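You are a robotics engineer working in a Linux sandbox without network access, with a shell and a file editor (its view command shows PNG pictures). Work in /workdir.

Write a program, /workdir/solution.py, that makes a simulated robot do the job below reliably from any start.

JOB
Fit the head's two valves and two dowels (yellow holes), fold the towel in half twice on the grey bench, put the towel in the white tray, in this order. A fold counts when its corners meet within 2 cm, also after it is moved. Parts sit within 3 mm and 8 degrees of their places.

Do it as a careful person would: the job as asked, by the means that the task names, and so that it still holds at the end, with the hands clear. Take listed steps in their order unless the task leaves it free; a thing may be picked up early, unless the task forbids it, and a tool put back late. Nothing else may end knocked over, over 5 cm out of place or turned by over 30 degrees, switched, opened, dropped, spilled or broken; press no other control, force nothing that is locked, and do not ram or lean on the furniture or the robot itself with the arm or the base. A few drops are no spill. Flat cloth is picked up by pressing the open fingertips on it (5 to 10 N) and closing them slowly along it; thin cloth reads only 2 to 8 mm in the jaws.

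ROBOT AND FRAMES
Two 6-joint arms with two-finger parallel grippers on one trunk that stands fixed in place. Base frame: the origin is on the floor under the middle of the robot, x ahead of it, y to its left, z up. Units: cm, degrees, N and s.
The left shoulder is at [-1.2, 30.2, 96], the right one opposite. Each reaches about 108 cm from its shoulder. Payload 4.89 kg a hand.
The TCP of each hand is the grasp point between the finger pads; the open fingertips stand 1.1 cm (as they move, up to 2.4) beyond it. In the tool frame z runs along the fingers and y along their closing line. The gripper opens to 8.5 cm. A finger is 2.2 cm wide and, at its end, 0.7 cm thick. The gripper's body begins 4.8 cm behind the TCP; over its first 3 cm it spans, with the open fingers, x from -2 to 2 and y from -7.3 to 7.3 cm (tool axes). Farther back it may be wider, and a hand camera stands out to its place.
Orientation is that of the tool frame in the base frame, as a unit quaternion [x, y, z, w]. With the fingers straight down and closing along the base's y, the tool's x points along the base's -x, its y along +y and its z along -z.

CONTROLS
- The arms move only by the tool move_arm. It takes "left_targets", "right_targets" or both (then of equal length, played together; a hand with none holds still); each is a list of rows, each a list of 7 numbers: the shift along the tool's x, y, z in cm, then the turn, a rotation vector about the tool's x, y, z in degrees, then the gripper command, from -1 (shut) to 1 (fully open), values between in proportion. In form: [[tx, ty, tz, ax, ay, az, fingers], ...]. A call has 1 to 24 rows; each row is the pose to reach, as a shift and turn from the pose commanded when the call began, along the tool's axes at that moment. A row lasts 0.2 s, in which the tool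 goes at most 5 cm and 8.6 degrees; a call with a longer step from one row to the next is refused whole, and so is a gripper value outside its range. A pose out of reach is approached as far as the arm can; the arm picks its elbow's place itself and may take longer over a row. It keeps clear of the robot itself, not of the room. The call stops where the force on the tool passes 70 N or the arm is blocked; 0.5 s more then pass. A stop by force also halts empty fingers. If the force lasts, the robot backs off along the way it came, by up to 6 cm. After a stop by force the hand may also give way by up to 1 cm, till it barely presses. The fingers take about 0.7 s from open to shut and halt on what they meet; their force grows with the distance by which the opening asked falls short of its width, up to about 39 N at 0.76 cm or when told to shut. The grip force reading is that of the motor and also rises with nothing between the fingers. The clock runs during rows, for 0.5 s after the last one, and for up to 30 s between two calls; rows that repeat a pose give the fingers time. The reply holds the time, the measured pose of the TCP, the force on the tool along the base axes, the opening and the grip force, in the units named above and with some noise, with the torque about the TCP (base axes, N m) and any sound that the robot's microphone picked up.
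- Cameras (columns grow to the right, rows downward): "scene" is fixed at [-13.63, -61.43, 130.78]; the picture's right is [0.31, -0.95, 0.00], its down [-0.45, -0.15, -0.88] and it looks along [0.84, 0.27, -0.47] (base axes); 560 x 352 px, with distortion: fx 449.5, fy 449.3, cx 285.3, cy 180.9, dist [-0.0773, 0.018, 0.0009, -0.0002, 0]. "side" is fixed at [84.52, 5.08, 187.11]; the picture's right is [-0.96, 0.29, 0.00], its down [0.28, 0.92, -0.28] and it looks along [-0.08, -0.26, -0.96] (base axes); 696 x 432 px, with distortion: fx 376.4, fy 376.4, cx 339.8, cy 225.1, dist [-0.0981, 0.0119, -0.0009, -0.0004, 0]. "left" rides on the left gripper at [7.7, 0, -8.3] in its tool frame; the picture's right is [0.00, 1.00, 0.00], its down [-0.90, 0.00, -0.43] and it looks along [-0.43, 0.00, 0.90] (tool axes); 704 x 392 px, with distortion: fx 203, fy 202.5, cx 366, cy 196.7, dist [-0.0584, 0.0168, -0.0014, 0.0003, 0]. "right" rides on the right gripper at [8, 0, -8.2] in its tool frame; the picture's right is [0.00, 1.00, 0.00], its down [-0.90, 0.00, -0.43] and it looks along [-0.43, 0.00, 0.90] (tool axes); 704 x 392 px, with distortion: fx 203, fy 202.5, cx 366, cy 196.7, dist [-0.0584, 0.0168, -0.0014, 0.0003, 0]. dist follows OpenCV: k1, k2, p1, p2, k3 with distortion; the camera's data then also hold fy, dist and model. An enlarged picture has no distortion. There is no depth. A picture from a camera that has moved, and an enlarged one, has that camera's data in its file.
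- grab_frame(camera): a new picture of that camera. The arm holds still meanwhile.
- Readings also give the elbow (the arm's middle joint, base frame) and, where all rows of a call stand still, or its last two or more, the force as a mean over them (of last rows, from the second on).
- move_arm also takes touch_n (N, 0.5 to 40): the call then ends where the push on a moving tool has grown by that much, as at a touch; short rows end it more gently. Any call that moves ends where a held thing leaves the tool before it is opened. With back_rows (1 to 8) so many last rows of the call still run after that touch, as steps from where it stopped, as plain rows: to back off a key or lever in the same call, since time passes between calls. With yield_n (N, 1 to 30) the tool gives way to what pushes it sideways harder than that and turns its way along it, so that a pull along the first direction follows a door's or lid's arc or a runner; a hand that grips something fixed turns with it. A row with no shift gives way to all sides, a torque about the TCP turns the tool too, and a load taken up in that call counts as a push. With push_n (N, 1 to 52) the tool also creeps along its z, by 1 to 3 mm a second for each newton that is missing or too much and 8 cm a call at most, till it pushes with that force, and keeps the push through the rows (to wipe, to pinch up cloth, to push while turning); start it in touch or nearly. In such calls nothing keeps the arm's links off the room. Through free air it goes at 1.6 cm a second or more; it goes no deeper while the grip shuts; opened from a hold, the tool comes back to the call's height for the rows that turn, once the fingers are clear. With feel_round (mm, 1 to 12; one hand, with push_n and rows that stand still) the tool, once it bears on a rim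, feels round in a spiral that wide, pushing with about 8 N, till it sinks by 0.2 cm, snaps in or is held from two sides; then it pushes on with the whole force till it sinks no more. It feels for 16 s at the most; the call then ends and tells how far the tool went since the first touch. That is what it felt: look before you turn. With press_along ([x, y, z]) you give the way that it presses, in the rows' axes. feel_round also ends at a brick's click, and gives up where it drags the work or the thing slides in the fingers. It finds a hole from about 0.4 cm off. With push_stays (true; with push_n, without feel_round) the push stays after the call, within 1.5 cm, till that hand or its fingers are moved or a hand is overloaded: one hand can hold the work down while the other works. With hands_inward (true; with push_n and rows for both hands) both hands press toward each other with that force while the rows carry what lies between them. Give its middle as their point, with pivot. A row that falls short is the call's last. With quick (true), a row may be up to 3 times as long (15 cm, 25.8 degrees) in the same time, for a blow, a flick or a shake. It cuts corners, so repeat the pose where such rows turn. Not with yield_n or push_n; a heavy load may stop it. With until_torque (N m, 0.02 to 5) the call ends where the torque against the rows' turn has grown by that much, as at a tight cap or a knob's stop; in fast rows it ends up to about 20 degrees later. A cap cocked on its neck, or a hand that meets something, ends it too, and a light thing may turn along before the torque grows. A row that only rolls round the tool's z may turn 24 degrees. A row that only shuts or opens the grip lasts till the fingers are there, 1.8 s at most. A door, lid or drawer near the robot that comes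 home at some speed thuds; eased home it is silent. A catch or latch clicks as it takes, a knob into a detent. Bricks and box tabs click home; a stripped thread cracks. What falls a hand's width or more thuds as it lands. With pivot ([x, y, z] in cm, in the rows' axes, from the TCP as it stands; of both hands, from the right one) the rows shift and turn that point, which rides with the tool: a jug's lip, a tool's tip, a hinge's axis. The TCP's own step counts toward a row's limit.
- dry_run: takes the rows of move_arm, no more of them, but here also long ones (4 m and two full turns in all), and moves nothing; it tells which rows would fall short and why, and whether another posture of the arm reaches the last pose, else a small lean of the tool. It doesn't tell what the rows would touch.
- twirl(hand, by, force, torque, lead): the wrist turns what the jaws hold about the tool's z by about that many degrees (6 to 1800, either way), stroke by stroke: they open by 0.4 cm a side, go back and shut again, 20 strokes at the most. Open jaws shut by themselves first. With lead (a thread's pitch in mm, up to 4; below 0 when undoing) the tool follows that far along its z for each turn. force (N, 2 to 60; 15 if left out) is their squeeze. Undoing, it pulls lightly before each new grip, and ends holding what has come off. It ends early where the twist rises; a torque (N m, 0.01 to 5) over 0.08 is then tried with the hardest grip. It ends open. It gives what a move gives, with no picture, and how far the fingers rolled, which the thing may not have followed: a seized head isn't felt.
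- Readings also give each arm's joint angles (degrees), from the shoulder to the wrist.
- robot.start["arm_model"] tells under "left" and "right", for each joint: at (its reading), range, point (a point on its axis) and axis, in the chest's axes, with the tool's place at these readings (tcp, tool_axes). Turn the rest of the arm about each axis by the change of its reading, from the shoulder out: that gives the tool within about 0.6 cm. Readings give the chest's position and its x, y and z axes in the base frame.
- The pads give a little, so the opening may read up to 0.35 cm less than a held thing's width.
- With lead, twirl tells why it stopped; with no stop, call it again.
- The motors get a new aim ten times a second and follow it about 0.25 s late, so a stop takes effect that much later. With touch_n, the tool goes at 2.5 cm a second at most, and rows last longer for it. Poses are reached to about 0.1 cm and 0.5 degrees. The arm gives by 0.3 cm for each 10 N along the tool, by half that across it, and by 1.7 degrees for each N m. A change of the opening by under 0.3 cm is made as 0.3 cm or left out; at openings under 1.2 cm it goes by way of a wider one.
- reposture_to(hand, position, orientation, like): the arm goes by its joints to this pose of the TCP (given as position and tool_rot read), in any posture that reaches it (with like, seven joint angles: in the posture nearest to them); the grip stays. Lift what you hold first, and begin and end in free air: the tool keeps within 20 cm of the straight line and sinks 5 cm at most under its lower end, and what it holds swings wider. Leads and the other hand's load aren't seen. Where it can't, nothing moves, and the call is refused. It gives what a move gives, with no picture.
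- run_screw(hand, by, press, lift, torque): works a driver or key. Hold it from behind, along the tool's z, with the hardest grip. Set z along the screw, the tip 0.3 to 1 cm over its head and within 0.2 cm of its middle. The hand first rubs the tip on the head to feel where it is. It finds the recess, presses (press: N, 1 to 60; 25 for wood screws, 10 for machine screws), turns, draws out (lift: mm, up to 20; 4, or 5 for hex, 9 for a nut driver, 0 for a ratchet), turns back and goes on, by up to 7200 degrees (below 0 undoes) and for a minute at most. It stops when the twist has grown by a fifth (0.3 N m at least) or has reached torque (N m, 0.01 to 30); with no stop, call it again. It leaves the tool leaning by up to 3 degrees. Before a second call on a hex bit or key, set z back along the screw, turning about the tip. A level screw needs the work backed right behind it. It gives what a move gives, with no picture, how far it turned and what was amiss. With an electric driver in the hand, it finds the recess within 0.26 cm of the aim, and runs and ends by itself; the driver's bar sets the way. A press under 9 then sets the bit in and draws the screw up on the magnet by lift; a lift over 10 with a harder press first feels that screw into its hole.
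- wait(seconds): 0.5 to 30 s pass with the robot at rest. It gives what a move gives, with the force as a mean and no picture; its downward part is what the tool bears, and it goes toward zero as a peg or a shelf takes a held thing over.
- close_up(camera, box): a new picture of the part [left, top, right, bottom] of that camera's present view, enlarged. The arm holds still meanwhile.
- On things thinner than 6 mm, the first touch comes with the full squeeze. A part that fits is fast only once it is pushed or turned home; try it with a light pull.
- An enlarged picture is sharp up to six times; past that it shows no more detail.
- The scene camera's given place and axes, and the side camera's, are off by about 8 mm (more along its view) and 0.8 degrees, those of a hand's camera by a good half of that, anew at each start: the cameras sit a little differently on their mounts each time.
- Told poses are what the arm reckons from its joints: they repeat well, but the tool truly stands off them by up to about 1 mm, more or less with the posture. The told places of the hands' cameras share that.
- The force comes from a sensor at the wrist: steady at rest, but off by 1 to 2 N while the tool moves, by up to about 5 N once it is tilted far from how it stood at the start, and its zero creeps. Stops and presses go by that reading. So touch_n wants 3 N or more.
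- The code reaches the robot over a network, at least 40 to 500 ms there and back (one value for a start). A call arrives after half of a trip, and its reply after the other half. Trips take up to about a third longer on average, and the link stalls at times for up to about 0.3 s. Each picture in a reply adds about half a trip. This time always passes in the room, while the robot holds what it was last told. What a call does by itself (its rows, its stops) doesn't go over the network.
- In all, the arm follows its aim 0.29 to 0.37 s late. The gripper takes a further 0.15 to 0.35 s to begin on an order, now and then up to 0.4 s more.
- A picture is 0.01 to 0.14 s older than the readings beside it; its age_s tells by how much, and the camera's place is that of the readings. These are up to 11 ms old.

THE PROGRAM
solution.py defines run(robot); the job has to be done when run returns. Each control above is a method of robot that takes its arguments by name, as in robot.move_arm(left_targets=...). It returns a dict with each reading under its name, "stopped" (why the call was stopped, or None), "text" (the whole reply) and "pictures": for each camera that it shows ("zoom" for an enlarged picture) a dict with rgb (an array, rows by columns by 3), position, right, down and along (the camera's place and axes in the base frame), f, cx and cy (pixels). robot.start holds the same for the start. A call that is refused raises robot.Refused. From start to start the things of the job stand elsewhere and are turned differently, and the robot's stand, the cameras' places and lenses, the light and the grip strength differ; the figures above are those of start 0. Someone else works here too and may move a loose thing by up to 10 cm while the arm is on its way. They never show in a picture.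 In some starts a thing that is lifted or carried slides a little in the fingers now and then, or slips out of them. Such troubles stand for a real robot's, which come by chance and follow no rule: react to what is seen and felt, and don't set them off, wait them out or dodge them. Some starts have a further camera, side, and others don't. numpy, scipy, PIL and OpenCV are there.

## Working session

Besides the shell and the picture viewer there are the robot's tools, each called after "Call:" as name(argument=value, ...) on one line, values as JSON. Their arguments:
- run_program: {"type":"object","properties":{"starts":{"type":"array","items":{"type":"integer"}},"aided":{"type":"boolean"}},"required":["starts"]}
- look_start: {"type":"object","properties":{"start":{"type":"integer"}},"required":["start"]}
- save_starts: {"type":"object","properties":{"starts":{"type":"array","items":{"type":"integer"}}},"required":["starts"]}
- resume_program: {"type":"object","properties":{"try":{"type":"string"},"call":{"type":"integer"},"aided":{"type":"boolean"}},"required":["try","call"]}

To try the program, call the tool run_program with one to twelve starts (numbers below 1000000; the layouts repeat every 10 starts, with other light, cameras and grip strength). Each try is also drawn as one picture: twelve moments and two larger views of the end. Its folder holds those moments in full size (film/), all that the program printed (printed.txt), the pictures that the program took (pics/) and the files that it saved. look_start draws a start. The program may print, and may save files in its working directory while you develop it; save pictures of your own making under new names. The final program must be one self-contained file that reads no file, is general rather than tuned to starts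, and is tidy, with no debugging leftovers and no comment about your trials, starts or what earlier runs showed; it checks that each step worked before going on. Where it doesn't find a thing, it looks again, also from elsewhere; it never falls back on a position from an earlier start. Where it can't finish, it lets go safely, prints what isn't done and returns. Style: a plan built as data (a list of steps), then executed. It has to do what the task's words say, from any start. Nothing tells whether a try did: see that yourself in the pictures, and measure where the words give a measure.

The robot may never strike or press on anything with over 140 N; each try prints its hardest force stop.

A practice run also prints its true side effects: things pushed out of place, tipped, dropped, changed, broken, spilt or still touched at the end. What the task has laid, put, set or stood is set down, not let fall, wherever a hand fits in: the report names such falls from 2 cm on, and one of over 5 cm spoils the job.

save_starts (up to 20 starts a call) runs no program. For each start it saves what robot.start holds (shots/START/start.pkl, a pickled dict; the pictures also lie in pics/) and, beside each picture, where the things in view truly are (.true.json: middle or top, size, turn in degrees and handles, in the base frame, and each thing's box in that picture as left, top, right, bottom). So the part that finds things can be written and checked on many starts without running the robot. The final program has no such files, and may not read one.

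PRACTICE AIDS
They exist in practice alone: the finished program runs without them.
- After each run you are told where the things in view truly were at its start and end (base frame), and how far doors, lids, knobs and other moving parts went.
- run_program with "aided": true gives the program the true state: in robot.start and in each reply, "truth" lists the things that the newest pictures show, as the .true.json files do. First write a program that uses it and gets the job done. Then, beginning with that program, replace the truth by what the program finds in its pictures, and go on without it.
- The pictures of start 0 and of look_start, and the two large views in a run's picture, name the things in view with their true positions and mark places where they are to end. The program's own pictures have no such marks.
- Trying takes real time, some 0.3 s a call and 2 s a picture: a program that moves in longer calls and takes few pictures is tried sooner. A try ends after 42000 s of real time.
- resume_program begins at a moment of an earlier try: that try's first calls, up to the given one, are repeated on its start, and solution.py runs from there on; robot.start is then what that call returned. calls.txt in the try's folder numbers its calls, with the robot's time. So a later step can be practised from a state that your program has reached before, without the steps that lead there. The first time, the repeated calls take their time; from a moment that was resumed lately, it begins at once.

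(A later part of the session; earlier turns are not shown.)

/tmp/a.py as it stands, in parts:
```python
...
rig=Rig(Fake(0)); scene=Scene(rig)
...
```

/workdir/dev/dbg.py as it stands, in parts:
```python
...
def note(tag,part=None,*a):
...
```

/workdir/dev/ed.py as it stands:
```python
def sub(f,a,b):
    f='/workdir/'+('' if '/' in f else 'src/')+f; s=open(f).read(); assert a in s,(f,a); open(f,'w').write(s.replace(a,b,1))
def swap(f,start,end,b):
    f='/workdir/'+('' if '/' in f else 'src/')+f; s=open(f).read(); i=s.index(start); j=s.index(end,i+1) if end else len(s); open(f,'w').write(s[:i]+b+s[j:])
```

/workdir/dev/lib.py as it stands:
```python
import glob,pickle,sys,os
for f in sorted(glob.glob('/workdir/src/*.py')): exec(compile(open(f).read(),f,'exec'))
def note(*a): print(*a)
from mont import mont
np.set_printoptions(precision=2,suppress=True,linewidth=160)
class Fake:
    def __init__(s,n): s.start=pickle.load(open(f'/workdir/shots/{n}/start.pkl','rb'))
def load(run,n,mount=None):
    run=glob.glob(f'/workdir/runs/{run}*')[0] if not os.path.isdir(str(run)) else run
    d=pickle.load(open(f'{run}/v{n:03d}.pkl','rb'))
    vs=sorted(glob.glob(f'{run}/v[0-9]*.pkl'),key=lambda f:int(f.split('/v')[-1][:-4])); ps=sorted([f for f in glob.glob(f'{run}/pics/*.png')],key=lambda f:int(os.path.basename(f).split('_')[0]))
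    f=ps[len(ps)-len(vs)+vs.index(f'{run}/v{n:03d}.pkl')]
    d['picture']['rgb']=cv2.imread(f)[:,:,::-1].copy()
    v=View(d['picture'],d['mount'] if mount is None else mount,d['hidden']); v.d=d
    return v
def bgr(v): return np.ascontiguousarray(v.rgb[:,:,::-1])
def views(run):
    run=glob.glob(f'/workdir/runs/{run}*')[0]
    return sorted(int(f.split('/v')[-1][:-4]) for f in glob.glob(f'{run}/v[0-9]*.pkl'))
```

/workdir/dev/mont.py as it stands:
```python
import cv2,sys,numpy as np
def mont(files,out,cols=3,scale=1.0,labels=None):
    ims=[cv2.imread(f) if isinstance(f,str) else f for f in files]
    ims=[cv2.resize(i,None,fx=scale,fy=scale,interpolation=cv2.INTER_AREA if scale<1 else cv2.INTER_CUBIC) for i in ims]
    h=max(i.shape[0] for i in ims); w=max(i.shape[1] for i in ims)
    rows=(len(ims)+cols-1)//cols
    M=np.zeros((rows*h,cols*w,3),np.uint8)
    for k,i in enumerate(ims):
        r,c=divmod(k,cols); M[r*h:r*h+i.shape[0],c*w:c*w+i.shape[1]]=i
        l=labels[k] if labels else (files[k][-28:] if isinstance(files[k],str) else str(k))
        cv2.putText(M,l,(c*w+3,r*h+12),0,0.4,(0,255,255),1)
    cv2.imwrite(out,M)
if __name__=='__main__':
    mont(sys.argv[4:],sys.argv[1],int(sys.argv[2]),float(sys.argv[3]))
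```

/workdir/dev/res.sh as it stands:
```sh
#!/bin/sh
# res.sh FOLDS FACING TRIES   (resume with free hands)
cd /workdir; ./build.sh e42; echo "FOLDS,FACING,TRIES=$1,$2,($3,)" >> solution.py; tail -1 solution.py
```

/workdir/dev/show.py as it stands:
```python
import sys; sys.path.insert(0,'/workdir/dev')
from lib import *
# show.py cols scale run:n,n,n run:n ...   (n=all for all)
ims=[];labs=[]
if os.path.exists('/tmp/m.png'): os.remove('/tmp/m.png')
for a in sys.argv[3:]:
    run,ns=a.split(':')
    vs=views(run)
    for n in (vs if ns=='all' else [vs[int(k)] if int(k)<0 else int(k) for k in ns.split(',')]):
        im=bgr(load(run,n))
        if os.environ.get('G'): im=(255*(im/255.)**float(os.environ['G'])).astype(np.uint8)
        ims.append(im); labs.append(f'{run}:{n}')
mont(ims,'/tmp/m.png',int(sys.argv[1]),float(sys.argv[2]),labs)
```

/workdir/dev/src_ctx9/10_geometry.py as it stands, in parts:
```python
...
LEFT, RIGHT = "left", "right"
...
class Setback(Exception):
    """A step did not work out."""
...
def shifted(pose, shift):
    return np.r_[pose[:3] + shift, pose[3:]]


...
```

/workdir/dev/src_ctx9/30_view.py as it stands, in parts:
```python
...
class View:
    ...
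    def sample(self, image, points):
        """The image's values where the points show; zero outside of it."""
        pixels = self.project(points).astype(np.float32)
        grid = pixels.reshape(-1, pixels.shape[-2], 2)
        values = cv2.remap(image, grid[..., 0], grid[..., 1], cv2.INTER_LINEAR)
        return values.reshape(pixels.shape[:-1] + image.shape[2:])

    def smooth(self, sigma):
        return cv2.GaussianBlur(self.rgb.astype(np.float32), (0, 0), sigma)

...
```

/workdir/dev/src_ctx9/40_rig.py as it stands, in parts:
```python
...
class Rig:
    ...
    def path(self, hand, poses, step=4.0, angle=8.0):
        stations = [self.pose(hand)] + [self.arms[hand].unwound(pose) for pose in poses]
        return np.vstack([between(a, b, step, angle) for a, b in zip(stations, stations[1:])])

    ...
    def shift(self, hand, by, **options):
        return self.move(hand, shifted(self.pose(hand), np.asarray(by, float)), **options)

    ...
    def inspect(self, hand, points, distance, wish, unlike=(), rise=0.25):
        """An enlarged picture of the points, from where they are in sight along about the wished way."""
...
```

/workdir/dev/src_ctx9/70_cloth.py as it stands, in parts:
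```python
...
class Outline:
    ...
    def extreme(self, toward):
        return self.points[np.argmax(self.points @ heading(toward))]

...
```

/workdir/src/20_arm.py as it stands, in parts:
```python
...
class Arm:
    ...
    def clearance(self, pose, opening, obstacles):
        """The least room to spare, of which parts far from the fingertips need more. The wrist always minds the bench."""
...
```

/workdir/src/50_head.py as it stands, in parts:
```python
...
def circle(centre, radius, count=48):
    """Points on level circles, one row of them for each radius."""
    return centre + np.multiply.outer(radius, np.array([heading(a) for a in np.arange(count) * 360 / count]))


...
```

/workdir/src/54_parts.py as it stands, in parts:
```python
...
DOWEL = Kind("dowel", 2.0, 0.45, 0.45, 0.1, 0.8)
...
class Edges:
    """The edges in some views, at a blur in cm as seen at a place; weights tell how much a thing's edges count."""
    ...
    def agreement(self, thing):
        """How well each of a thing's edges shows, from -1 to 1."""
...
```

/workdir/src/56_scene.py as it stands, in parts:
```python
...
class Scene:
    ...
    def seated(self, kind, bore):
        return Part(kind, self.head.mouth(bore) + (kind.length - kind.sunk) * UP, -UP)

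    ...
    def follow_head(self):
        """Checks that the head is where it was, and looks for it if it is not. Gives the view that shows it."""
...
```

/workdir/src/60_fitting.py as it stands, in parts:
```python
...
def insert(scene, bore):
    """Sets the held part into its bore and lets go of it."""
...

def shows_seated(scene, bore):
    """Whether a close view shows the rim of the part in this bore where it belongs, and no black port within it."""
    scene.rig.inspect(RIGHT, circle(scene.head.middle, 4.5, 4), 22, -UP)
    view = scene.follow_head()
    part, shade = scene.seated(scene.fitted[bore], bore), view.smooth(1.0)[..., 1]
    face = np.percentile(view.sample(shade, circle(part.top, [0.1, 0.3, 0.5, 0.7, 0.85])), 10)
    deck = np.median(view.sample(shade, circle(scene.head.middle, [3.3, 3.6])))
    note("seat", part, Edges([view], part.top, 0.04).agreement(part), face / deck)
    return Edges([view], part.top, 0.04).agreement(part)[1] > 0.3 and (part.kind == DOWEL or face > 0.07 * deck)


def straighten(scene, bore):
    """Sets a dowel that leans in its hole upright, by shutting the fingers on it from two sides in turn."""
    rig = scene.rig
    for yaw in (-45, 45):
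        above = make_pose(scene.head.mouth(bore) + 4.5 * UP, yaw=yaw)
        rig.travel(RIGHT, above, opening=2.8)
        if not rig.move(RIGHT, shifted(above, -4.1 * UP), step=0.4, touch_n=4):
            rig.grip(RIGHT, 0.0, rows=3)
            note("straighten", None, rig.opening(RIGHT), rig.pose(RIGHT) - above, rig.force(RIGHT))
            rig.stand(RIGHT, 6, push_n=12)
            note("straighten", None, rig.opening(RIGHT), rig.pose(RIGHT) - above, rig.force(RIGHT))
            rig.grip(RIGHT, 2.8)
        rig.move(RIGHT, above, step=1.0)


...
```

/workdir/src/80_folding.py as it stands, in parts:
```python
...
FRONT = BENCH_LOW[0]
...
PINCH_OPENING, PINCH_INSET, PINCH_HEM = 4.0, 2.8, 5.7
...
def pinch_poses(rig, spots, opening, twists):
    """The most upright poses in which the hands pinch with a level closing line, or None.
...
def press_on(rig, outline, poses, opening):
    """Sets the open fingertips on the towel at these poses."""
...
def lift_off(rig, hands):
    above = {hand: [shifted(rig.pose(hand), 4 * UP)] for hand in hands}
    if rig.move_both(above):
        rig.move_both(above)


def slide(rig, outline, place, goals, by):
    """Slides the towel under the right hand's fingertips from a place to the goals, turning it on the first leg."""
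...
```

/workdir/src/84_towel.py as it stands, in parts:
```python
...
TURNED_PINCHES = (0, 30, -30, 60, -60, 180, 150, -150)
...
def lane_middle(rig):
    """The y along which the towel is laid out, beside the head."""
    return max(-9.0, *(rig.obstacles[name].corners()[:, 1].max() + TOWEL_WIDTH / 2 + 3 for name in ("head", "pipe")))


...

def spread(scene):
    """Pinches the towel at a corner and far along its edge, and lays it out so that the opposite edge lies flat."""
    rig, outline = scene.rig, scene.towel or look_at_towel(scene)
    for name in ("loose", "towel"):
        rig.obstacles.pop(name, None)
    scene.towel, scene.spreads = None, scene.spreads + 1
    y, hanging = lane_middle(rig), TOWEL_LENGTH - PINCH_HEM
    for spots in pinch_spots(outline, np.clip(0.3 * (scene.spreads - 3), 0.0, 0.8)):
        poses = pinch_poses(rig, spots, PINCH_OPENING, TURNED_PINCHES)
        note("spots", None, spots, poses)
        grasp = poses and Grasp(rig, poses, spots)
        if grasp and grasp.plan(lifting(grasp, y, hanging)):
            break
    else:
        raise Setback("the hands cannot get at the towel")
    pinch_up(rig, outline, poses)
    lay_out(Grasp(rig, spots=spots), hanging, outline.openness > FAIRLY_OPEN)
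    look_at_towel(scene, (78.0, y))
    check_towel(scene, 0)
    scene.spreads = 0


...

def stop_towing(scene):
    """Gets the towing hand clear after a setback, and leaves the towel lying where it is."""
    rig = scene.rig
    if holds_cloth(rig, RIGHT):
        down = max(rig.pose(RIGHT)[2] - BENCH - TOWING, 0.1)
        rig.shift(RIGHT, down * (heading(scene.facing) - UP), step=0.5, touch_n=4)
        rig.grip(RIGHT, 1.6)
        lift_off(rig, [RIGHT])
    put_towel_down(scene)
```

```bash
cd /workdir && grep -E "tray |packet|SETBACK" runs/087_start71/log.txt | cut -c1-200; python3 dev/show.py 3 0.6 084_start80:68,77,114; python3 - <<'E'
import sys; sys.path.insert(0,'/workdir/dev')
from lib import *
for n in (68,77,80,114,175,184):
    v=load('084_start80',n); print(n,v.d['poses']['right'],v.place)
E
```

```text
35 1012s packet [[78.03, 1.23], [63.45, 1.77], [62.21, -19.0], [77.44, -19.68]] [-0.11, 0.22, 0.54, 0.33] -0.29 0.14 0.0
68 1098s tray [0.0, 0.41, 0.37, 0.59]
79 1122s packet [[88.47, -61.66], [102.72, -62.0], [103.52, -41.57], [88.96, -41.35]] [-0.45, -0.16, -0.13, -0.28] -0.3 0.29 0.0
68 [ 76.02 -35.73  92.33  -4.95  15.07 -60.06] [ 73.36 -32.33 104.92]
77 [ 76.9  -27.74  93.19  -4.91  -5.12  30.19] [ 71.37 -30.41 104.95]
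80 [ 76.9  -27.75  93.19  -4.92  -5.12  30.08] [ 71.38 -30.42 104.93]
114 [ 77.01 -27.79  93.24  -4.95  -5.01  29.97] [ 71.51 -30.45 105.02]
175 [ 75.71 -24.9   92.34  -4.87 -15.28  59.86] [ 72.94 -28.18 104.92]
184 [ 77.05 -27.71  93.11  -5.07  -4.95  30.44] [ 71.58 -30.39 104.86]
```

View /tmp/m.png

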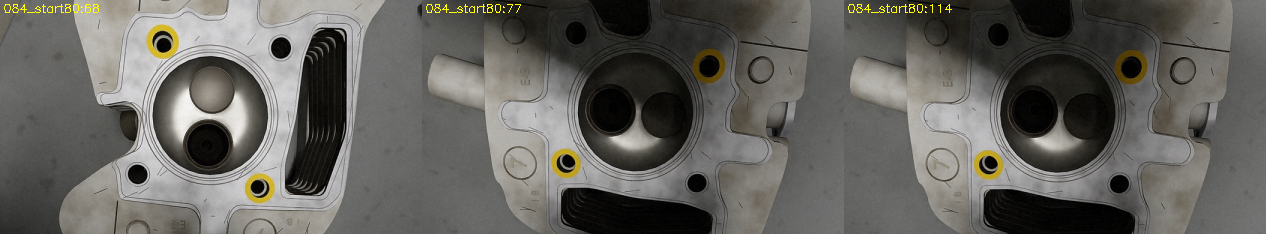

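```bash
cd /workdir && cat > dev/p1.py <<'E'
from ed import *
f='60_fitting.py'
swap(f,'def shows_seated(','def straighten(','''def shows_seated(scene, bore):
    """Whether a close view from some side shows the rim of the part in this bore where it belongs, and no black port."""
    for aside in (0.0, 0.3, -0.3):
        scene.rig.inspect(RIGHT, circle(scene.head.middle, 4.5, 4), 22, (0.0, aside, -1.0))
        view = scene.follow_head()
        part, shade = scene.seated(scene.fitted[bore], bore), view.smooth(1.0)[..., 1]
        face = np.percentile(view.sample(shade, circle(part.top, [0.1, 0.3, 0.5, 0.7, 0.85])), 10)
        deck = np.median(view.sample(shade, circle(scene.head.middle, [3.3, 3.6])))
        note("seat", part, Edges([view], part.top, 0.04).agreement(part), face / deck, aside)
        rim_shows = Edges([view], part.top, 0.04).agreement(part)[1] > 0.3
        if part.kind == DOWEL or rim_shows and face > 0.07 * deck:
            return rim_shows
    return False


''')
sub('84_towel.py','''2.0)



def stop_towing''','''2.0)


def stop_towing''')
E
python3 dev/p1.py; cat dev/states.py; python3 dev/states.py 5 0.5 084_start80; grep -E "STEP spread|pinched|pull|SETBACK|promise|hem " runs/084_start80/log.txt | sed -n '/spread/,$p' | cut -c1-130
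```

```text
import sys; sys.path.insert(0,'/workdir/dev')
from lib import *
import lib,re
lib.note=lambda *a:None
def triples(run):
    """view numbers of each look_at_towel in a run"""
    d=glob.glob(f'/workdir/runs/{run}*')[0]; vs=views(run); out=[]
    info={n:pickle.load(open(f'{d}/v{n:03d}.pkl','rb')) for n in vs}
    for a,b,c in zip(vs,vs[1:],vs[2:]):
        ys=[info[k]['poses'][RIGHT][5] for k in (a,b,c)]
        if all(info[k]['camera']==RIGHT for k in (a,b,c)) and np.abs(np.sort(wrap(np.array(ys)))-[0,45,150]).max()<4 and abs(ys[1]-45)<4: out.append((a,b,c))
    return out
def picks(run):
    d=glob.glob(f'/workdir/runs/{run}*')[0]; out={}
    for l in open(d+'/log.txt'):
        m=re.match(r"(\d+) \d+s spots (\{.*?\}) (\{.*\})",l)
        if m: out[int(m[1])]=eval(m[2])
    return out
def true_corners(v):
    t=[t for t in v.d['truth'] or [] if t['name']=='towel']
    return np.array(t[0]['own_corners']) if t else np.zeros((0,3))
def top(run,tr,S=7,k=1,marks=True):
    vs=[load(run,n) for n in tr]; o=Outline(vs)
    ch=Chart((56,-30),(104,14),S); v=min(vs,key=lambda v:length(v.place[:2]-o.middle[:2]))
    im=ch.draw(v,bgr(v),CLOTH); im=np.ascontiguousarray((255*(im/255.)**0.7).astype(np.uint8)[::-1,::-1])
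    H,W=im.shape[:2]; px=lambda p:tuple(int(round(q)) for q in np.array([W-1,H-1])-ch.cell(p))
    if marks:
        for i,c in enumerate(true_corners(vs[-1])): cv2.circle(im,px(c),2,(0,0,255),-1); cv2.putText(im,str(i),np.add(px(c),[4,-4]),0,0.4,(0,0,255),1)
        for c in o.corners(): cv2.line(im,px(c.tip),px(c.tip+min(c.reach,8)*heading(c.inward)),(0,255,255),1)
        ps=picks(run); nxt=[n for n in ps if tr[2]<=n<=tr[2]+2]
        for p,a in (ps[nxt[-1]].values() if nxt else []): cv2.circle(im,px(np.array(p)),4,(0,255,0),1); cv2.line(im,px(np.array(p)),px(np.array(p)+2.5*heading(a)),(0,255,0),1)
    return im,f'{run[:3]}/{run.split("start")[-1]}:{tr[2]} {o.openness:.2f}'
if __name__=='__main__':
    ims=[];labs=[]
    if os.path.exists('/tmp/m.png'): os.remove('/tmp/m.png')
    for a in sys.argv[3:]:
        run,_,sl=a.partition('@')
        for d in sorted(glob.glob(f'/workdir/runs/{run}*')):
            r=os.path.basename(d)
            for tr in eval(f'triples(r)[{sl or ":"}]'):
                im,l=top(r,tr,float(sys.argv[2])); ims.append(im); labs.append(l)
    mont(ims,'/tmp/m.png',int(sys.argv[1]),1.0,labs)
298 524s STEP spread the towel
318 555s promise 11.44
327 586s pinched ['right', 73.63, [-0.2, -0.8, 8.5], 0.12] ['left', 73.69, [-1.2, 0.2, 7.6], 0.24]
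329 596s SETBACK Setback('the right hand has lost the towel') 
339 623s STEP spread the towel
359 657s promise 3.3
368 689s pinched ['right', 73.51, [0.0, -0.1, 7.0], 0.32] ['left', 73.88, [-1.9, 1.3, 8.0], 0.36]
377 708s pull 17.78
382 716s hem 0.0
393 744s SETBACK Setback('the towel does not lie open') 
394 746s STEP spread the towel
394 746s promise 3.93
394 746s promise 2.45
394 746s promise 2.25
394 746s promise 2.25
394 746s promise 2.25
394 746s promise 2.19
394 746s promise 2.08
394 746s promise 2.01
394 746s promise 1.99
394 746s promise 1.86
394 746s promise 1.77
394 746s promise 1.64
400 764s pinched ['right', 73.54, [-0.3, -0.7, 7.5], 0.24]
416 805s SETBACK Setback('the towel does not lie open') 
417 806s STEP spread the towel
417 806s promise 5.77
426 838s pinched ['right', 73.36, [-0.1, 1.5, 6.9], 0.64] ['left', 73.71, [0.2, -1.3, 7.8], 0.36]
433 853s pull 13.16
438 861s hem 0.0
449 885s SETBACK Setback('the towel does not lie open') 
450 887s STEP spread the towel
450 887s promise 4.83
450 887s promise 2.12
450 887s promise 1.88
450 887s promise 4.18
450 887s promise 2.08
450 887s promise 1.89
450 887s promise 0.74
450 887s promise 1.7
450 887s promise 1.29
450 887s promise 1.25
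456 910s pinched ['right', 73.7, [0.8, 0.4, 8.1], 0.32]
472 950s SETBACK Setback('the towel does not lie open') 
473 952s STEP spread the towel
473 952s promise 1.11
473 952s promise 0.69
473 952s promise 0.93
473 952s promise 0.57
480 975s pinched ['right', 73.73, [-0.4, -1.2, 7.2], 0.24]
496 1016s SETBACK Setback('the towel does not lie open') 
497 1018s STEP spread the towel
504 1041s pinched ['right', 73.35, [0.4, 0.4, 7.2], 0.28]
520 1081s SETBACK Setback('the towel does not lie open') 
521 1083s STEP spread the towel
521 1083s promise 2.45
530 1118s pinched ['right', 73.66, [-0.1, -1.5, 7.4], 0.4] ['left', 73.91, [-0.9, 0.1, 7.3], 0.24]
535 1135s pull 21.32
540 1143s hem 0.0
551 1169s SETBACK Setback("the towel's near edge does not lie flat") 
552 1171s STEP spread the towel
552 1171s promise 6.39
552 1171s promise 5.44
552 1171s promise 7.87
552 1171s promise 4.69
552 1171s promise 0.88
552 1171s promise 1.33
552 1171s promise 2.77
561 1208s pinched ['right', 73.64, [-1.0, -0.8, 7.2], 0.6] ['left', 73.67, [0.5, 1.8, 7.6], 0.24]
568 1227s pull 25.42
573 1235s hem 0.0
584 1261s SETBACK Setback("the towel's near edge does not lie flat") 
585 1263s STEP spread the towel
585 1263s promise 14.93
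585 1263s promise 2.37
594 1291s pinched ['right', 73.42, [-2.1, 1.9, 7.4], 0.36] ['left', 73.76, [-0.6, -1.3, 9.1], 0.0]
595 1293s SETBACK Setback('the fingers missed the towel') 
598 1299s STEP spread the towel
618 1334s promise 9.72
628 1374s pinched ['right', 73.47, [0.7, 0.1, 7.0], 0.24] ['left', 73.59, [0.3, -0.3, 7.7], 0.24]
635 1390s pull 23.01
640 1398s hem 0.0
651 1424s SETBACK Setback("the towel's near edge does not lie flat") 
652 1427s STEP spread the towel
652 1427s promise 40.29
652 1427s promise 39.56
652 1427s promise 7.3
652 1427s promise 12.16
660 1462s pinched ['right', 73.2, [0.7, 0.8, 6.3], 0.24] ['left', 73.65, [-0.8, 1.1, 7.7], 0.24]
667 1478s pull 11.93
672 1486s hem 25.44
675 1487s hem 17.0
678 1489s hem 0.0
689 1517s SETBACK Setback("the towel's near edge does not lie flat") 
```

View /tmp/m.png

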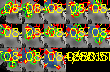

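```bash
cd /workdir && python3 dev/states.py 5 6 084_start80; grep -E "no room| spots " runs/084_start80/log.txt | sed -n '/^394/,$p' | cut -c1-230 | head -40
```

```text
394 746s spots {'right': [[95.38, -7.86, 73.2], 230.02], 'left': [[98.89, 8.27, 73.2], 100.54]} None
394 746s spots {'right': [[100.08, 2.05, 73.2], -80.57], 'left': [[85.37, 10.37, 73.2], 161.99]} None
394 746s spots {'right': [[95.38, -7.86, 73.2], 230.02], 'left': [[98.89, 8.27, 73.2], 100.54]} None
394 746s spots {'right': [[99.48, 7.87, 73.2], 10.54], 'left': [[85.37, 10.37, 73.2], 161.99]} None
394 746s spots {'right': [[100.13, 0.32, 73.2], 74.57], 'left': [[84.8, -6.9, 73.2], 183.13]} None
394 746s spots {'right': [[95.97, -7.47, 73.2], -114.63], 'left': [[98.89, 8.27, 73.2], 100.54]} None
394 746s spots {'right': [[97.51, -4.26, 73.2], -116.24], 'left': [[98.89, 8.27, 73.2], 100.54]} None
394 746s spots {'right': [[99.48, 7.87, 73.2], 10.54], 'left': [[85.37, 10.37, 73.2], 161.99]} None
394 746s spots {'right': [[95.71, -8.0, 73.2], -134.1], 'left': [[98.89, 8.27, 73.2], 100.54]} None
394 746s spots {'right': [[99.48, 7.87, 73.2], 10.54], 'left': [[86.14, 8.85, 73.2], 235.52]} None
394 746s spots {'right': [[96.34, -6.56, 73.2], -117.19], 'left': [[98.89, 8.27, 73.2], 100.54]} None
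394 746s spots {'right': [[99.28, -1.38, 73.2], -129.26], 'left': [[98.89, 8.27, 73.2], 100.54]} None
394 746s spots {'right': [[86.01, 9.54, 73.2], 145.52]} {'right': [86.01, 9.54, 73.2, 14.95, -1.17, -4.48]}
417 806s spots {'right': [[88.44, -9.47, 73.2], 335.54], 'left': [[76.17, -7.39, 73.2], 168.64]} {'right': [88.44, -9.47, 73.2, -4.55, 2.07, 155.54], 'left': [76.17, -7.39, 73.2, 24.51, -4.93, -11.36]}
450 887s spots {'right': [[98.34, -4.8, 73.2], 80.21], 'left': [[87.02, -8.21, 73.2], 150.51]} None
450 887s spots {'right': [[87.21, -8.89, 73.2], 240.51], 'left': [[90.01, 6.11, 73.2], 74.37]} None
450 887s spots {'right': [[97.9, -6.01, 73.2], 359.61], 'left': [[87.02, -8.21, 73.2], 150.51]} None
450 887s spots {'right': [[98.34, -4.8, 73.2], 80.21], 'left': [[87.02, -8.21, 73.2], 150.51]} None
450 887s spots {'right': [[96.94, 1.45, 73.2], -101.74], 'left': [[89.39, 5.76, 73.2], 164.37]} None
450 887s spots {'right': [[97.9, -6.01, 73.2], 359.61], 'left': [[87.02, -8.21, 73.2], 150.51]} None
450 887s spots {'right': [[98.75, -5.37, 73.2], -9.79], 'left': [[93.0, 6.54, 73.2], -164.36]} None
450 887s spots {'right': [[96.69, 0.57, 73.2], -110.47], 'left': [[89.39, 5.76, 73.2], 164.37]} None
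450 887s spots {'right': [[98.75, -5.37, 73.2], -9.79], 'left': [[89.39, 5.76, 73.2], 164.37]} None
450 887s spots {'right': [[98.75, -5.37, 73.2], -9.79], 'left': [[96.62, 8.28, 73.2], 107.25]} None
450 887s spots {'right': [[98.75, -5.37, 73.2], -9.79]} {'right': [98.75, -5.37, 73.2, 24.64, -4.25, 170.21]}
473 952s spots {'right': [[99.78, 2.57, 73.2], 297.76], 'left': [[88.51, 6.86, 73.2], 202.9]} None
473 952s spots {'right': [[97.67, 8.63, 73.2], 4.15], 'left': [[88.51, 6.86, 73.2], 202.9]} None
473 952s spots {'right': [[97.67, 8.63, 73.2], 4.15], 'left': [[88.51, 6.86, 73.2], 202.9]} None
473 952s spots {'right': [[99.99, 3.24, 73.2], 387.76], 'left': [[88.77, 7.52, 73.2], 112.9]} None
473 952s spots {'right': [[99.78, 2.57, 73.2], 297.76]} None
473 952s spots {'right': [[88.77, 7.52, 73.2], 112.9]} {'right': [88.77, 7.52, 73.2, 3.09, 24.81, -97.1]}
497 1018s spots {'right': [[78.63, -0.29, 73.2], 93.26]} {'right': [78.63, -0.29, 73.2, -0.0, 0.0, -86.74]}
521 1083s spots {'right': [[87.61, -9.37, 73.2], 305.24], 'left': [[86.58, 5.76, 73.2], 60.33]} {'right': [87.61, -9.37, 73.2, -2.74, 29.87, 95.24], 'left': [86.58, 5.76, 73.2, 14.85, 26.07, -119.67]}
552 1171s spots {'right': [[96.49, -9.75, 73.2], 273.52], 'left': [[97.32, 11.03, 73.2], 102.22]} None
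552 1171s spots {'right': [[97.97, -4.84, 73.2], -104.43], 'left': [[97.32, 11.03, 73.2], 102.22]} None
552 1171s spots {'right': [[96.49, -9.75, 73.2], 273.52], 'left': [[97.32, 11.03, 73.2], 102.22]} None
552 1171s spots {'right': [[98.92, 0.13, 73.2], -97.51], 'left': [[97.32, 11.03, 73.2], 102.22]} None
552 1171s spots {'right': [[97.92, 10.65, 73.2], 12.22], 'left': [[86.21, 9.46, 73.2], -170.16]} None
552 1171s spots {'right': [[96.49, -9.75, 73.2], 273.52], 'left': [[99.11, 10.77, 73.2], 168.39]} None
552 1171s spots {'right': [[96.96, -9.22, 73.2], 363.52], 'left': [[76.39, -11.16, 73.2], 138.82]} {'right': [96.96, -9.22, 73.2, 12.5, 8.28, 33.52], 'left': [76.39, -11.16, 73.2, 22.58, -19.75, -41.18]}
```

View /tmp/m.png

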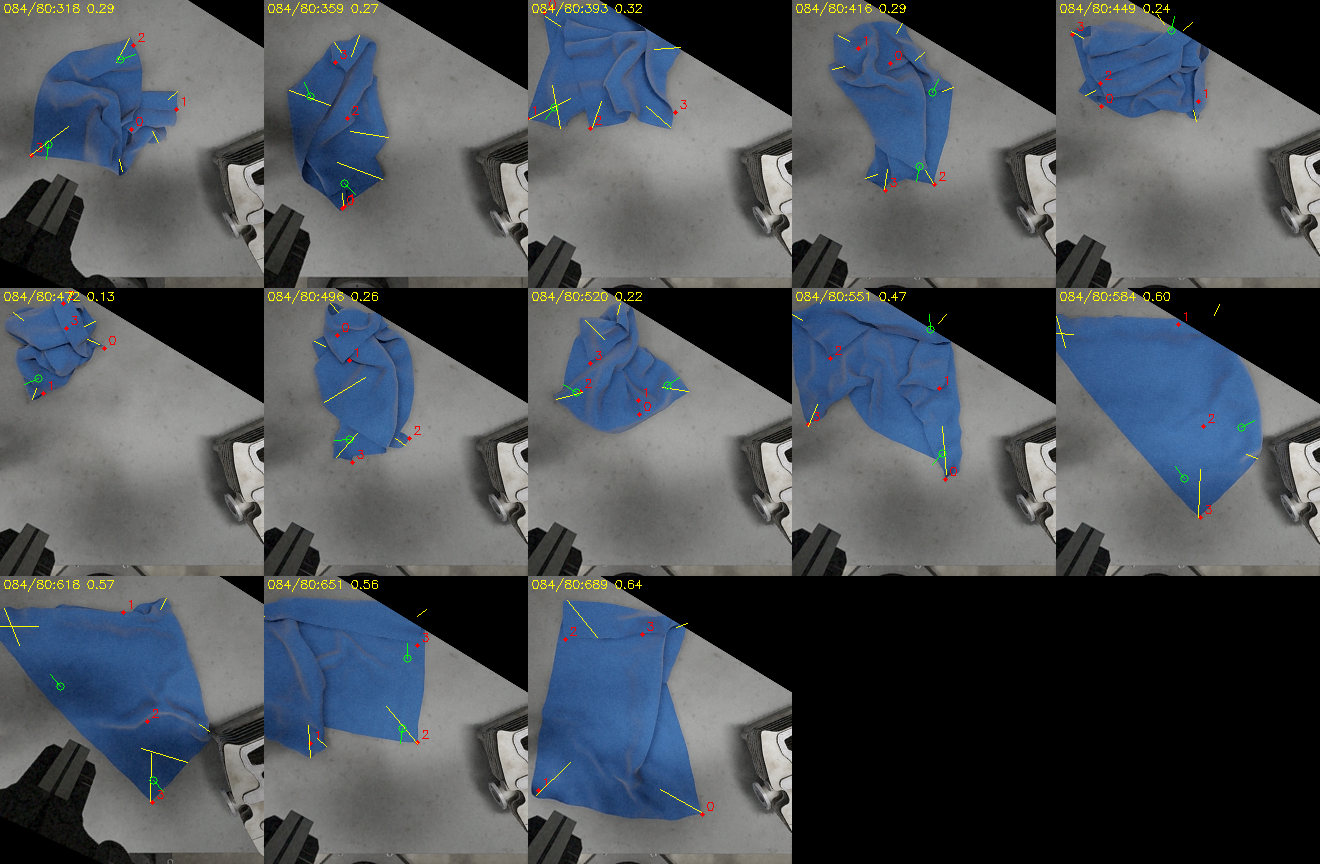

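```bash
cd /workdir && grep -E "no room| spots " runs/084_start80/log.txt | sed -n '/^585/,$p' | cut -c1-260; python3 - <<'E'
import glob,re,collections
for d in sorted(glob.glob('/workdir/runs/07[1-9]*')+glob.glob('/workdir/runs/08[0-4]*')):
    c=collections.OrderedDict()
    for l in open(d+'/log.txt'):
        m=re.match(r'(\d+) \d+s promise (\S+)',l)
        if m: c.setdefault(m[1],[]).append(float(m[2]))
    if c: print(d[-11:],' '.join('%d'%v[0] if len(v)==1 else '%d>%d(%d)'%(v[0],v[-1],len(v)) for v in c.values()))
E
cat src/70_cloth.py
```

```text
585 1263s spots {'right': [[75.8, -15.55, 73.2], 299.13], 'left': [[73.74, -6.27, 73.2], 41.09]} None
585 1263s spots {'right': [[80.68, -16.97, 73.2], 299.43], 'left': [[72.25, -7.57, 73.2], 41.09]} {'right': [80.68, -16.97, 73.2, -5.09, -8.61, 59.43], 'left': [72.25, -7.57, 73.2, 34.35, 6.73, 11.09]}
618 1334s spots {'right': [[69.8, -11.6, 73.2], 224.69], 'left': [[85.57, 3.84, 73.2], 40.27]} {'right': [69.8, -11.6, 73.2, 10.66, 10.55, 44.69], 'left': [85.57, 3.84, 73.2, 8.44, 23.53, -109.73]}
652 1427s spots {'right': [[96.5, -10.12, 73.2], 352.16], 'left': [[80.38, -9.27, 73.2], 174.7]} None
652 1427s spots {'right': [[96.5, -10.12, 73.2], 352.16], 'left': [[80.38, -9.27, 73.2], 174.7]} None
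652 1427s spots {'right': [[96.5, -10.12, 73.2], 352.16], 'left': [[83.62, -9.73, 73.2], 169.9]} None
652 1427s spots {'right': [[90.16, -10.08, 73.2], -0.0], 'left': [[78.49, -9.09, 73.2], 174.7]} {'right': [90.16, -10.08, 73.2, 0.0, -0.0, 180.0], 'left': [78.49, -9.09, 73.2, 29.87, -2.77, -5.3]}
071_start51 13 13 104>39(3) 367 1 9
071_start56 15 370 407 466 487
071_start57 11 148 568 2 72>22(8) 16
071_start58 30 5 1 0>0(4) 1 4
072_start46 19 600
072_start48 21
072_start49 49
072_start57 12 126 292
079_start26 18 233
079_start60 16 5 100>81(3) 31>9(4) 53 563
079_start61 11 32 11 4>1(5) 5 33>15(4) 767 220
079_start62 21
079_start65 29 6>2(12) 1>1(2) 14>2(12) 19>3(12) 5 1>0(11) 1>2(2) 2>0(4) 11>0(12) 0>1(2) 2
079_start66 14 230 1031 303
079_start67 13 7 796 695
079_start68 27
079_start69 48
084_start70 20 17 5 45 603
084_start71 13
084_start72 18
084_start73 69 52
084_start74 17 1470
084_start76 12 443 1005
084_start77 17 26 450 34 937 574 979 432 886
084_start78 24
084_start79 46 650 410 1040
084_start80 11 3 3>1(12) 5 4>1(10) 1>0(4) 2 6>2(7) 14>2(2) 9 40>12(4)
084_start81 12 257
# ---------------------------------------------------------------- finding the towel

TOWEL_LENGTH, TOWEL_WIDTH = 41.2, 29.4
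CLOTH = BENCH + 0.2
Corner = namedtuple("Corner", "index tip inward askew reach")


def fit_line(points):
    """A point on the line through some level points, and its direction from the first to the last."""
    *way, x, y = cv2.fitLine(points[:, :2].astype(np.float32), cv2.DIST_L1, 0, 0.01, 0.01)[:, 0]
    way = at_height(way, 0.0)
    return np.array([x, y, points[0, 2]]), way * np.sign(way @ (points[-1] - points[0]))


def meeting(first, second):
    """The point in which two level lines meet."""
    return first[0] + first[1] * cross(second[0] - first[0], second[1])[2] / cross(first[1], second[1])[2]


class Outline:
    """The towel as views show it on a level: points on its outline, anticlockwise, and how rough it looks.

    Beside a hem that lies flat all views show the bare ground; beside a fold some show its shadow or its bulk.
    """

    PER_CM = 4

    def __init__(self, views, level=CLOTH):
        self.chart = chart = Chart(BENCH_LOW - [8, 0], BENCH_HIGH + [0, 2], 8)
        blue = np.array([chart.draw(view, blueness(view), level) for view in views])
        self.mask = ndimage.binary_opening((blue.min(axis=0) > -0.1) & (blue.max(axis=0) > 0.1), iterations=2)
        bridge = cv2.getStructuringElement(cv2.MORPH_ELLIPSE, (2 * chart.scale + 1,) * 2)
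        lines = outlines(cv2.morphologyEx(self.mask.astype(np.uint8), cv2.MORPH_CLOSE, bridge), 20 * chart.scale)
        if not lines:
            raise Setback("the towel is not to be seen")
        line = ndimage.gaussian_filter1d(chart.place(lines[0]), 1.5, axis=0, mode="wrap")
        self.openness = cv2.contourArea(line.astype(np.float32)) / (TOWEL_LENGTH * TOWEL_WIDTH)
        run = np.r_[0, np.cumsum(np.linalg.norm(np.diff(line, axis=0), axis=1))]
        even = np.arange(0, run[-1], 1 / self.PER_CM)
        self.points = at_height(np.transpose([np.interp(even, run, values) for values in line.T]), level)
        self.middle = self.points.mean(axis=0)
        ahead, behind = (np.roll(self.points, way * 2 * self.PER_CM, axis=0) - self.points for way in (-1, 1))
        self.bend = np.degrees(np.arctan2(np.cross(ahead, behind)[:, 2], -(ahead * behind).sum(axis=1)))
        outward = np.array([unit(cross(step, UP)) for step in np.gradient(self.points, axis=0)])
        beside = self.points[:, None] + np.c_[[0.4, 0.65, 1.0, 1.5]] * outward[:, None]
        slopes, bulks = [], []
        for view in views:
            image = np.log(view.smooth(0.6) + 12)
            bulks.append(np.ptp(view.sample(image, beside)[..., 0], axis=1) * view.sample(view.open_part(), beside).min(1))
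            shade = chart.draw(view, image, level)
            slopes.append(np.mean([ndimage.gaussian_gradient_magnitude(shade[..., k], 1.5) for k in range(3)], axis=0))
        slope = chart.scale * np.average(slopes, axis=0, weights=ndimage.minimum_filter(blue > 0.9, (1, 7, 7)) + 1e-4)
        self.slope = np.where(self.mask, slope, 1.0)
        self.hem = 1 / (1 + (np.max(bulks, axis=0) / 0.2) ** 3)

    def indices(self, index, start, end):
        """Those of the outline's points between start and end, in cm after a point of it."""
        first, last = sorted(int(run * self.PER_CM) for run in (start, end))
        return (index + np.arange(first, last + 1)) % len(self.points)

    def stretch(self, index, start, end):
        return self.points[self.indices(index, start, end)]

    def hem_share(self, index, start, end):
        return self.hem[self.indices(index, start, end)].mean()

    def run(self, first, second, way):
        """How far it is along the outline from one corner to another, anticlockwise (1) or clockwise (-1)."""
        return way * (second.index - first.index) % len(self.points) / self.PER_CM

    def extreme(self, toward):
        return self.points[np.argmax(self.points @ heading(toward))]

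    def squared(self, tip, outward):
        """Where a corner that points this way would lie if it were neither curled nor round."""
        near = self.points[np.linalg.norm(self.points - tip, axis=1) < 9] - tip
        return tip + sum((near @ heading(outward + side)).max() * heading(outward + side) for side in (-45, 45))

    def quadrangle(self, facing):
        """The four corners of a folded towel, anticlockwise, first those of the side that faces about this way."""
        yaw = facing + wrap(4 * (cv2.minAreaRect(self.points[:, :2].astype(np.float32))[2] - facing)) / 4
        ends = [np.argmax(self.points @ heading(yaw + angle)) for angle in (-45, 45, 135, 225)]
        runs = (np.roll(ends, -1) - ends) % len(self.points) / self.PER_CM
        sides = [fit_line(self.stretch(end, 0.05 * run, 0.95 * run + 0.25)) for end, run in zip(ends, runs)]
        return np.array([meeting(sides[k - 1], sides[k]) for k in range(4)])

    def still_in(self, view):
        """Whether a later view shows cloth wherever this outline has it."""
        marks = self.chart.draw(view, blueness(view), self.middle[2])[ndimage.binary_erosion(self.mask, iterations=8)]
        note("still", None, (marks < -0.5).sum() / 64, (marks > 0.5).sum() / 64)
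        return (marks < -0.5).sum() < 12 * self.chart.scale ** 2

    def roughness(self, places):
        cells = self.chart.cell(np.reshape(places, (-1, 3))).T[::-1]
        return np.minimum(ndimage.map_coordinates(self.slope, cells, order=1, cval=1.0), 1.0)

    def rumpled(self):
        """The area of the edges and creases that show over 2 cm inside the outline."""
        inside = ndimage.distance_transform_edt(self.mask) > 2 * self.chart.scale
        return (self.slope[inside] > 0.3).sum() / self.chart.scale ** 2

    def corners(self):
        """The outline's corners, each with how far it is from square and how far the cloth lies flat from it."""
        found = []
        for index in np.flatnonzero(self.bend == np.maximum(ndimage.maximum_filter1d(self.bend, 17, mode="wrap"), 44)):
            before, after = fit_line(self.stretch(index, -4, -0.75)), fit_line(self.stretch(index, 0.75, 4))
            askew, inward = abs(angle_between(before[1], after[1]) - 90), bearing(after[1] - before[1])
            tip = meeting(before, after) if askew < 45 else self.points[index]
            if length(tip - self.points[index]) > 0.8:
                tip, askew = self.points[index], askew + 20
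            ways = np.array([heading(inward + angle) for angle in range(-24, 25, 4)])
            reach = next(reach for reach in np.arange(2.0, 99.0, 0.25)
                         if self.roughness(tip + reach * ways).mean() > 0.22)
            found.append(Corner(index, tip, inward, askew, reach))
        return found
```

```bash
cd /workdir && python3 dev/states.py 5 6 084_start77@:10 084_start79@:5; grep -hE "pinched|pull|SETBACK|corners" runs/084_start77/log.txt runs/084_start79/log.txt | sed -E 's/\[[-0-9. ,]*\], (0\.[0-9]+\])/\1/g' | cut -c1-170 | grep -v SETBACK | grep -v corners | awk '{$1="";$2=""; printf "%s%s", ($3=="pinched"?"\n":""), $0}'
```

```text
  pinched ['right', 73.36, 0.32] ['left', 73.65, 0.0]
  pinched ['right', 73.49, 0.36] ['left', 73.76, 0.24]  pull 24.74
  pinched ['right', 73.29, 0.2] ['left', 73.72, 0.2]  pull 10.08
  pinched ['right', 73.4, 0.24] ['left', 73.56, 0.2]  pull 13.88
  pinched ['right', 73.2, 0.32] ['left', 73.28, 0.24]  pull 20.8
  pinched ['right', 73.26, 0.32] ['left', 73.22, 0.24]  pull 19.88
  pinched ['right', 73.35, 0.36] ['left', 73.3, 0.24]  pull 20.23
  pinched ['right', 73.29, 0.36] ['left', 73.45, 0.24]  pull 13.04
  pinched ['right', 73.22, 0.27] ['left', 73.21, 0.27]  pull 23.29  pull 25.6
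  pinched ['right', 73.18, 0.24] ['left', 73.43, 0.24]  pull 22.54
  pinched ['right', 73.21, 0.27] ['left', 73.18, 0.27]  pull 21.04
  pinched ['right', 73.26, 0.24] ['left', 73.28, 0.27]  pull 16.49
  pinched ['right', 73.12, 0.24] ['left', 73.2, 0.27]  pull 25.53
```

View /tmp/m.png

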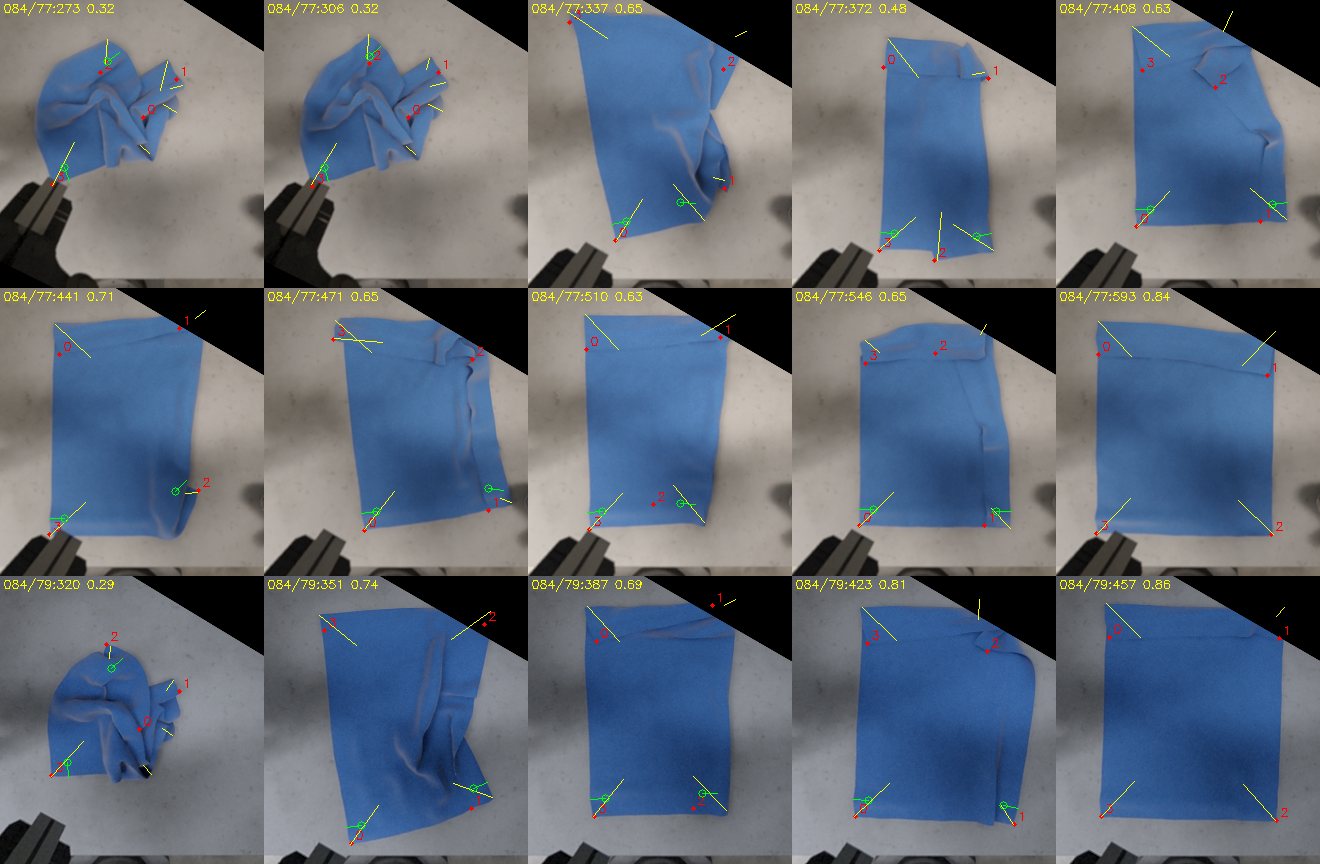

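```bash
cd /workdir && cat > dev/p1.py <<'E'
from ed import *
f='84_towel.py'
sub(f,'''def spread(scene):''','''def draw_near(rig, outline):
    """Slides a towel that lies far back toward the bench's front edge, by the middle of its near side."""
    near = outline.points[np.argmin(outline.points[:, 0] + np.abs(outline.points[:, 1] - outline.middle[1]))]
    slide(rig, outline, near + [6.0, 0, 0], [(FRONT + 14, lane_middle(rig) + near[1] - outline.middle[1])], 0.0)


def spread(scene):''')
sub(f,'''            break
    else:
        raise Setback("the hands cannot get at the towel")''','''            break
        if outline.extreme(180)[0] > FRONT + 15:
            draw_near(rig, outline)
            raise Setback("the towel lay too far back for the hands")
    else:
        raise Setback("the hands cannot get at the towel")''')
E
python3 dev/p1.py; dev/res.sh None 180 10,3,2,2
```

```text
FOLDS,FACING,TRIES=None,180,(10,3,2,2,)
```

Call:
resume_program(try="084_start80", call=394, aided=true)

```text
start 80: the program ran to its end; ended at 1121 s after 237 calls; force stops 0; side effects: none; picture: runs/088_start80/film.png
truly, at the start (base frame, cm): scraped cylinder head middle [69.5, -38.2, 78.0], turned -144.0 degrees; big lapped valve middle [66.7, -69.8, 73.8], turned 112.0 degrees; small lapped valve middle [75.7, -69.7, 73.7], turned 166.0 degrees; dowel sleeve middle [63.4, -57.9, 77.6], turned -94.0 degrees; dowel sleeve middle [63.1, -61.3, 77.6], turned -94.0 degrees; towel middle [84.3, -5.0, 74.8], its own corners [[82.3, -8.0, 73.1], [85.6, -15.5, 75.6], [96.4, -8.4, 73.1], [78.0, 8.6, 73.1]], 30% lying open; white tray top [96.5, -58.4, 73.4], turned -89.0 degrees; valve block middle [68.0, -59.9, 75.2], turned -94.0 degrees
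truly, at the end (base frame, cm): scraped cylinder head middle [74.5, -31.5, 78.0], turned -154.0 degrees; big lapped valve middle [74.0, -31.7, 77.8], turned 9.0 degrees; small lapped valve middle [72.8, -28.9, 77.7], turned -158.0 degrees; dowel sleeve middle [77.5, -32.6, 83.2], turned -75.0 degrees; dowel sleeve middle [69.6, -28.2, 83.2], turned -57.0 degrees; towel middle [92.2, -0.3, 74.3], its own corners [[101.9, 11.1, 73.6], [84.1, 14.0, 73.1], [82.5, 3.5, 73.2], [85.1, -10.6, 73.1]], 33% lying open; grey bench top [83.5, -28.8, 73.0], turned -90.0 degrees; white tray top [96.5, -58.4, 73.4], turned -89.0 degrees
spread the towel: the right hand has no room to slide the towel
spread the towel: the right hand has no room to slide the towel
spread the towel: the right hand has no room to slide the towel
spread the towel: the right hand has no room to slide the towel
spread the towel: the right hand has no room to slide the towel
spread the towel: the right hand has no room to slide the towel
spread the towel: the right hand has no room to slide the towel
spread the towel: the right hand has no room to slide the towel
spread the towel: the right hand has no room to slide the towel
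spread the towel: the right hand has no room to slide the towel
```

```bash
cd /workdir && cat > dev/p1.py <<'E'
from ed import *
f='84_towel.py'
swap(f,'def draw_near(','def spread(','''def draw_near(rig, outline):
    """Slides a towel that lies far back toward the bench's front edge, by its near side. Tells whether it did."""
    near = outline.points[np.argmin(outline.points[:, 0] + np.abs(outline.points[:, 1] - outline.middle[1]))]
    way = (FRONT + 7 - outline.extreme(180)[0], lane_middle(rig) - outline.middle[1], 0.0)
    poses = way[0] < -8 and pinch_poses(rig, {RIGHT: (near + [4.0, 0, 0], 180)}, PINCH_OPENING, TURNED_PINCHES)
    if not poses or rig.clearance(RIGHT, shifted(poses[RIGHT], way), PINCH_OPENING, ["bench"]) < 1.0:
        return False
    press_on(rig, outline, poses, PINCH_OPENING)
    rig.shift(RIGHT, way, step=1.0, push_n=8)
    lift_off(rig, poses)
    return True


''')
sub(f,'''        if outline.extreme(180)[0] > FRONT + 15:
            draw_near(rig, outline)
''','''        if scene.spreads % 3 and draw_near(rig, outline):
''')
E
python3 dev/p1.py; grep -n "def shifted" -A3 src/10_geometry.py; dev/res.sh None 180 12,3,2,2
```

```text
80:def shifted(pose, shift):
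81-    return np.r_[pose[:3] + shift, pose[3:]]
82-
83-
FOLDS,FACING,TRIES=None,180,(12,3,2,2,)
```

Call:
resume_program(try="084_start80", call=394, aided=true)

```text
start 80: the program ran to its end; ended at 1562 s after 390 calls; force stops 0; side effects: none; picture: runs/089_start80/film.png
truly, at the start (base frame, cm): scraped cylinder head middle [69.5, -38.2, 78.0], turned -144.0 degrees; big lapped valve middle [66.7, -69.8, 73.8], turned 112.0 degrees; small lapped valve middle [75.7, -69.7, 73.7], turned 166.0 degrees; dowel sleeve middle [63.4, -57.9, 77.6], turned -94.0 degrees; dowel sleeve middle [63.1, -61.3, 77.6], turned -94.0 degrees; towel middle [84.3, -5.0, 74.8], its own corners [[82.3, -8.0, 73.1], [85.6, -15.5, 75.6], [96.4, -8.4, 73.1], [78.0, 8.6, 73.1]], 30% lying open; white tray top [96.5, -58.4, 73.4], turned -89.0 degrees; valve block middle [68.0, -59.9, 75.2], turned -94.0 degrees
truly, at the end (base frame, cm): scraped cylinder head middle [74.5, -31.5, 78.0], turned -154.0 degrees; big lapped valve middle [74.0, -31.7, 77.8], turned 9.0 degrees; small lapped valve middle [72.8, -28.9, 77.7], turned -158.0 degrees; dowel sleeve middle [77.5, -32.6, 83.2], turned -75.0 degrees; dowel sleeve middle [69.6, -28.2, 83.2], turned -57.0 degrees; towel middle [71.3, 1.7, 73.3], its own corners [[60.1, 15.8, 73.6], [62.3, -13.1, 73.1], [62.2, -13.4, 73.2], [60.6, 15.6, 73.8]], 50% lying open; white tray top [96.5, -58.4, 73.4], turned -89.0 degrees; valve block middle [68.0, -59.9, 75.2], turned -94.0 degrees; white tray middle [96.5, -58.4, 74.4], turned -89.0 degrees
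spread the towel: the towel lay too far back for the hands
spread the towel: the fingers missed the towel
spread the towel: the towel's near edge does not lie flat
spread the towel: the towel does not lie open
spread the towel: the towel lay too far back for the hands
spread the towel: the towel does not lie open
spread the towel: the towel's near edge does not lie flat
fold the towel in half: the right hand has no room
fold the towel in half: the towel has to be laid out anew
spread the towel: the right hand has no room
spread the towel: the right hand has no room
spread the towel: the right hand has no room
spread the towel: the right hand has no room
```

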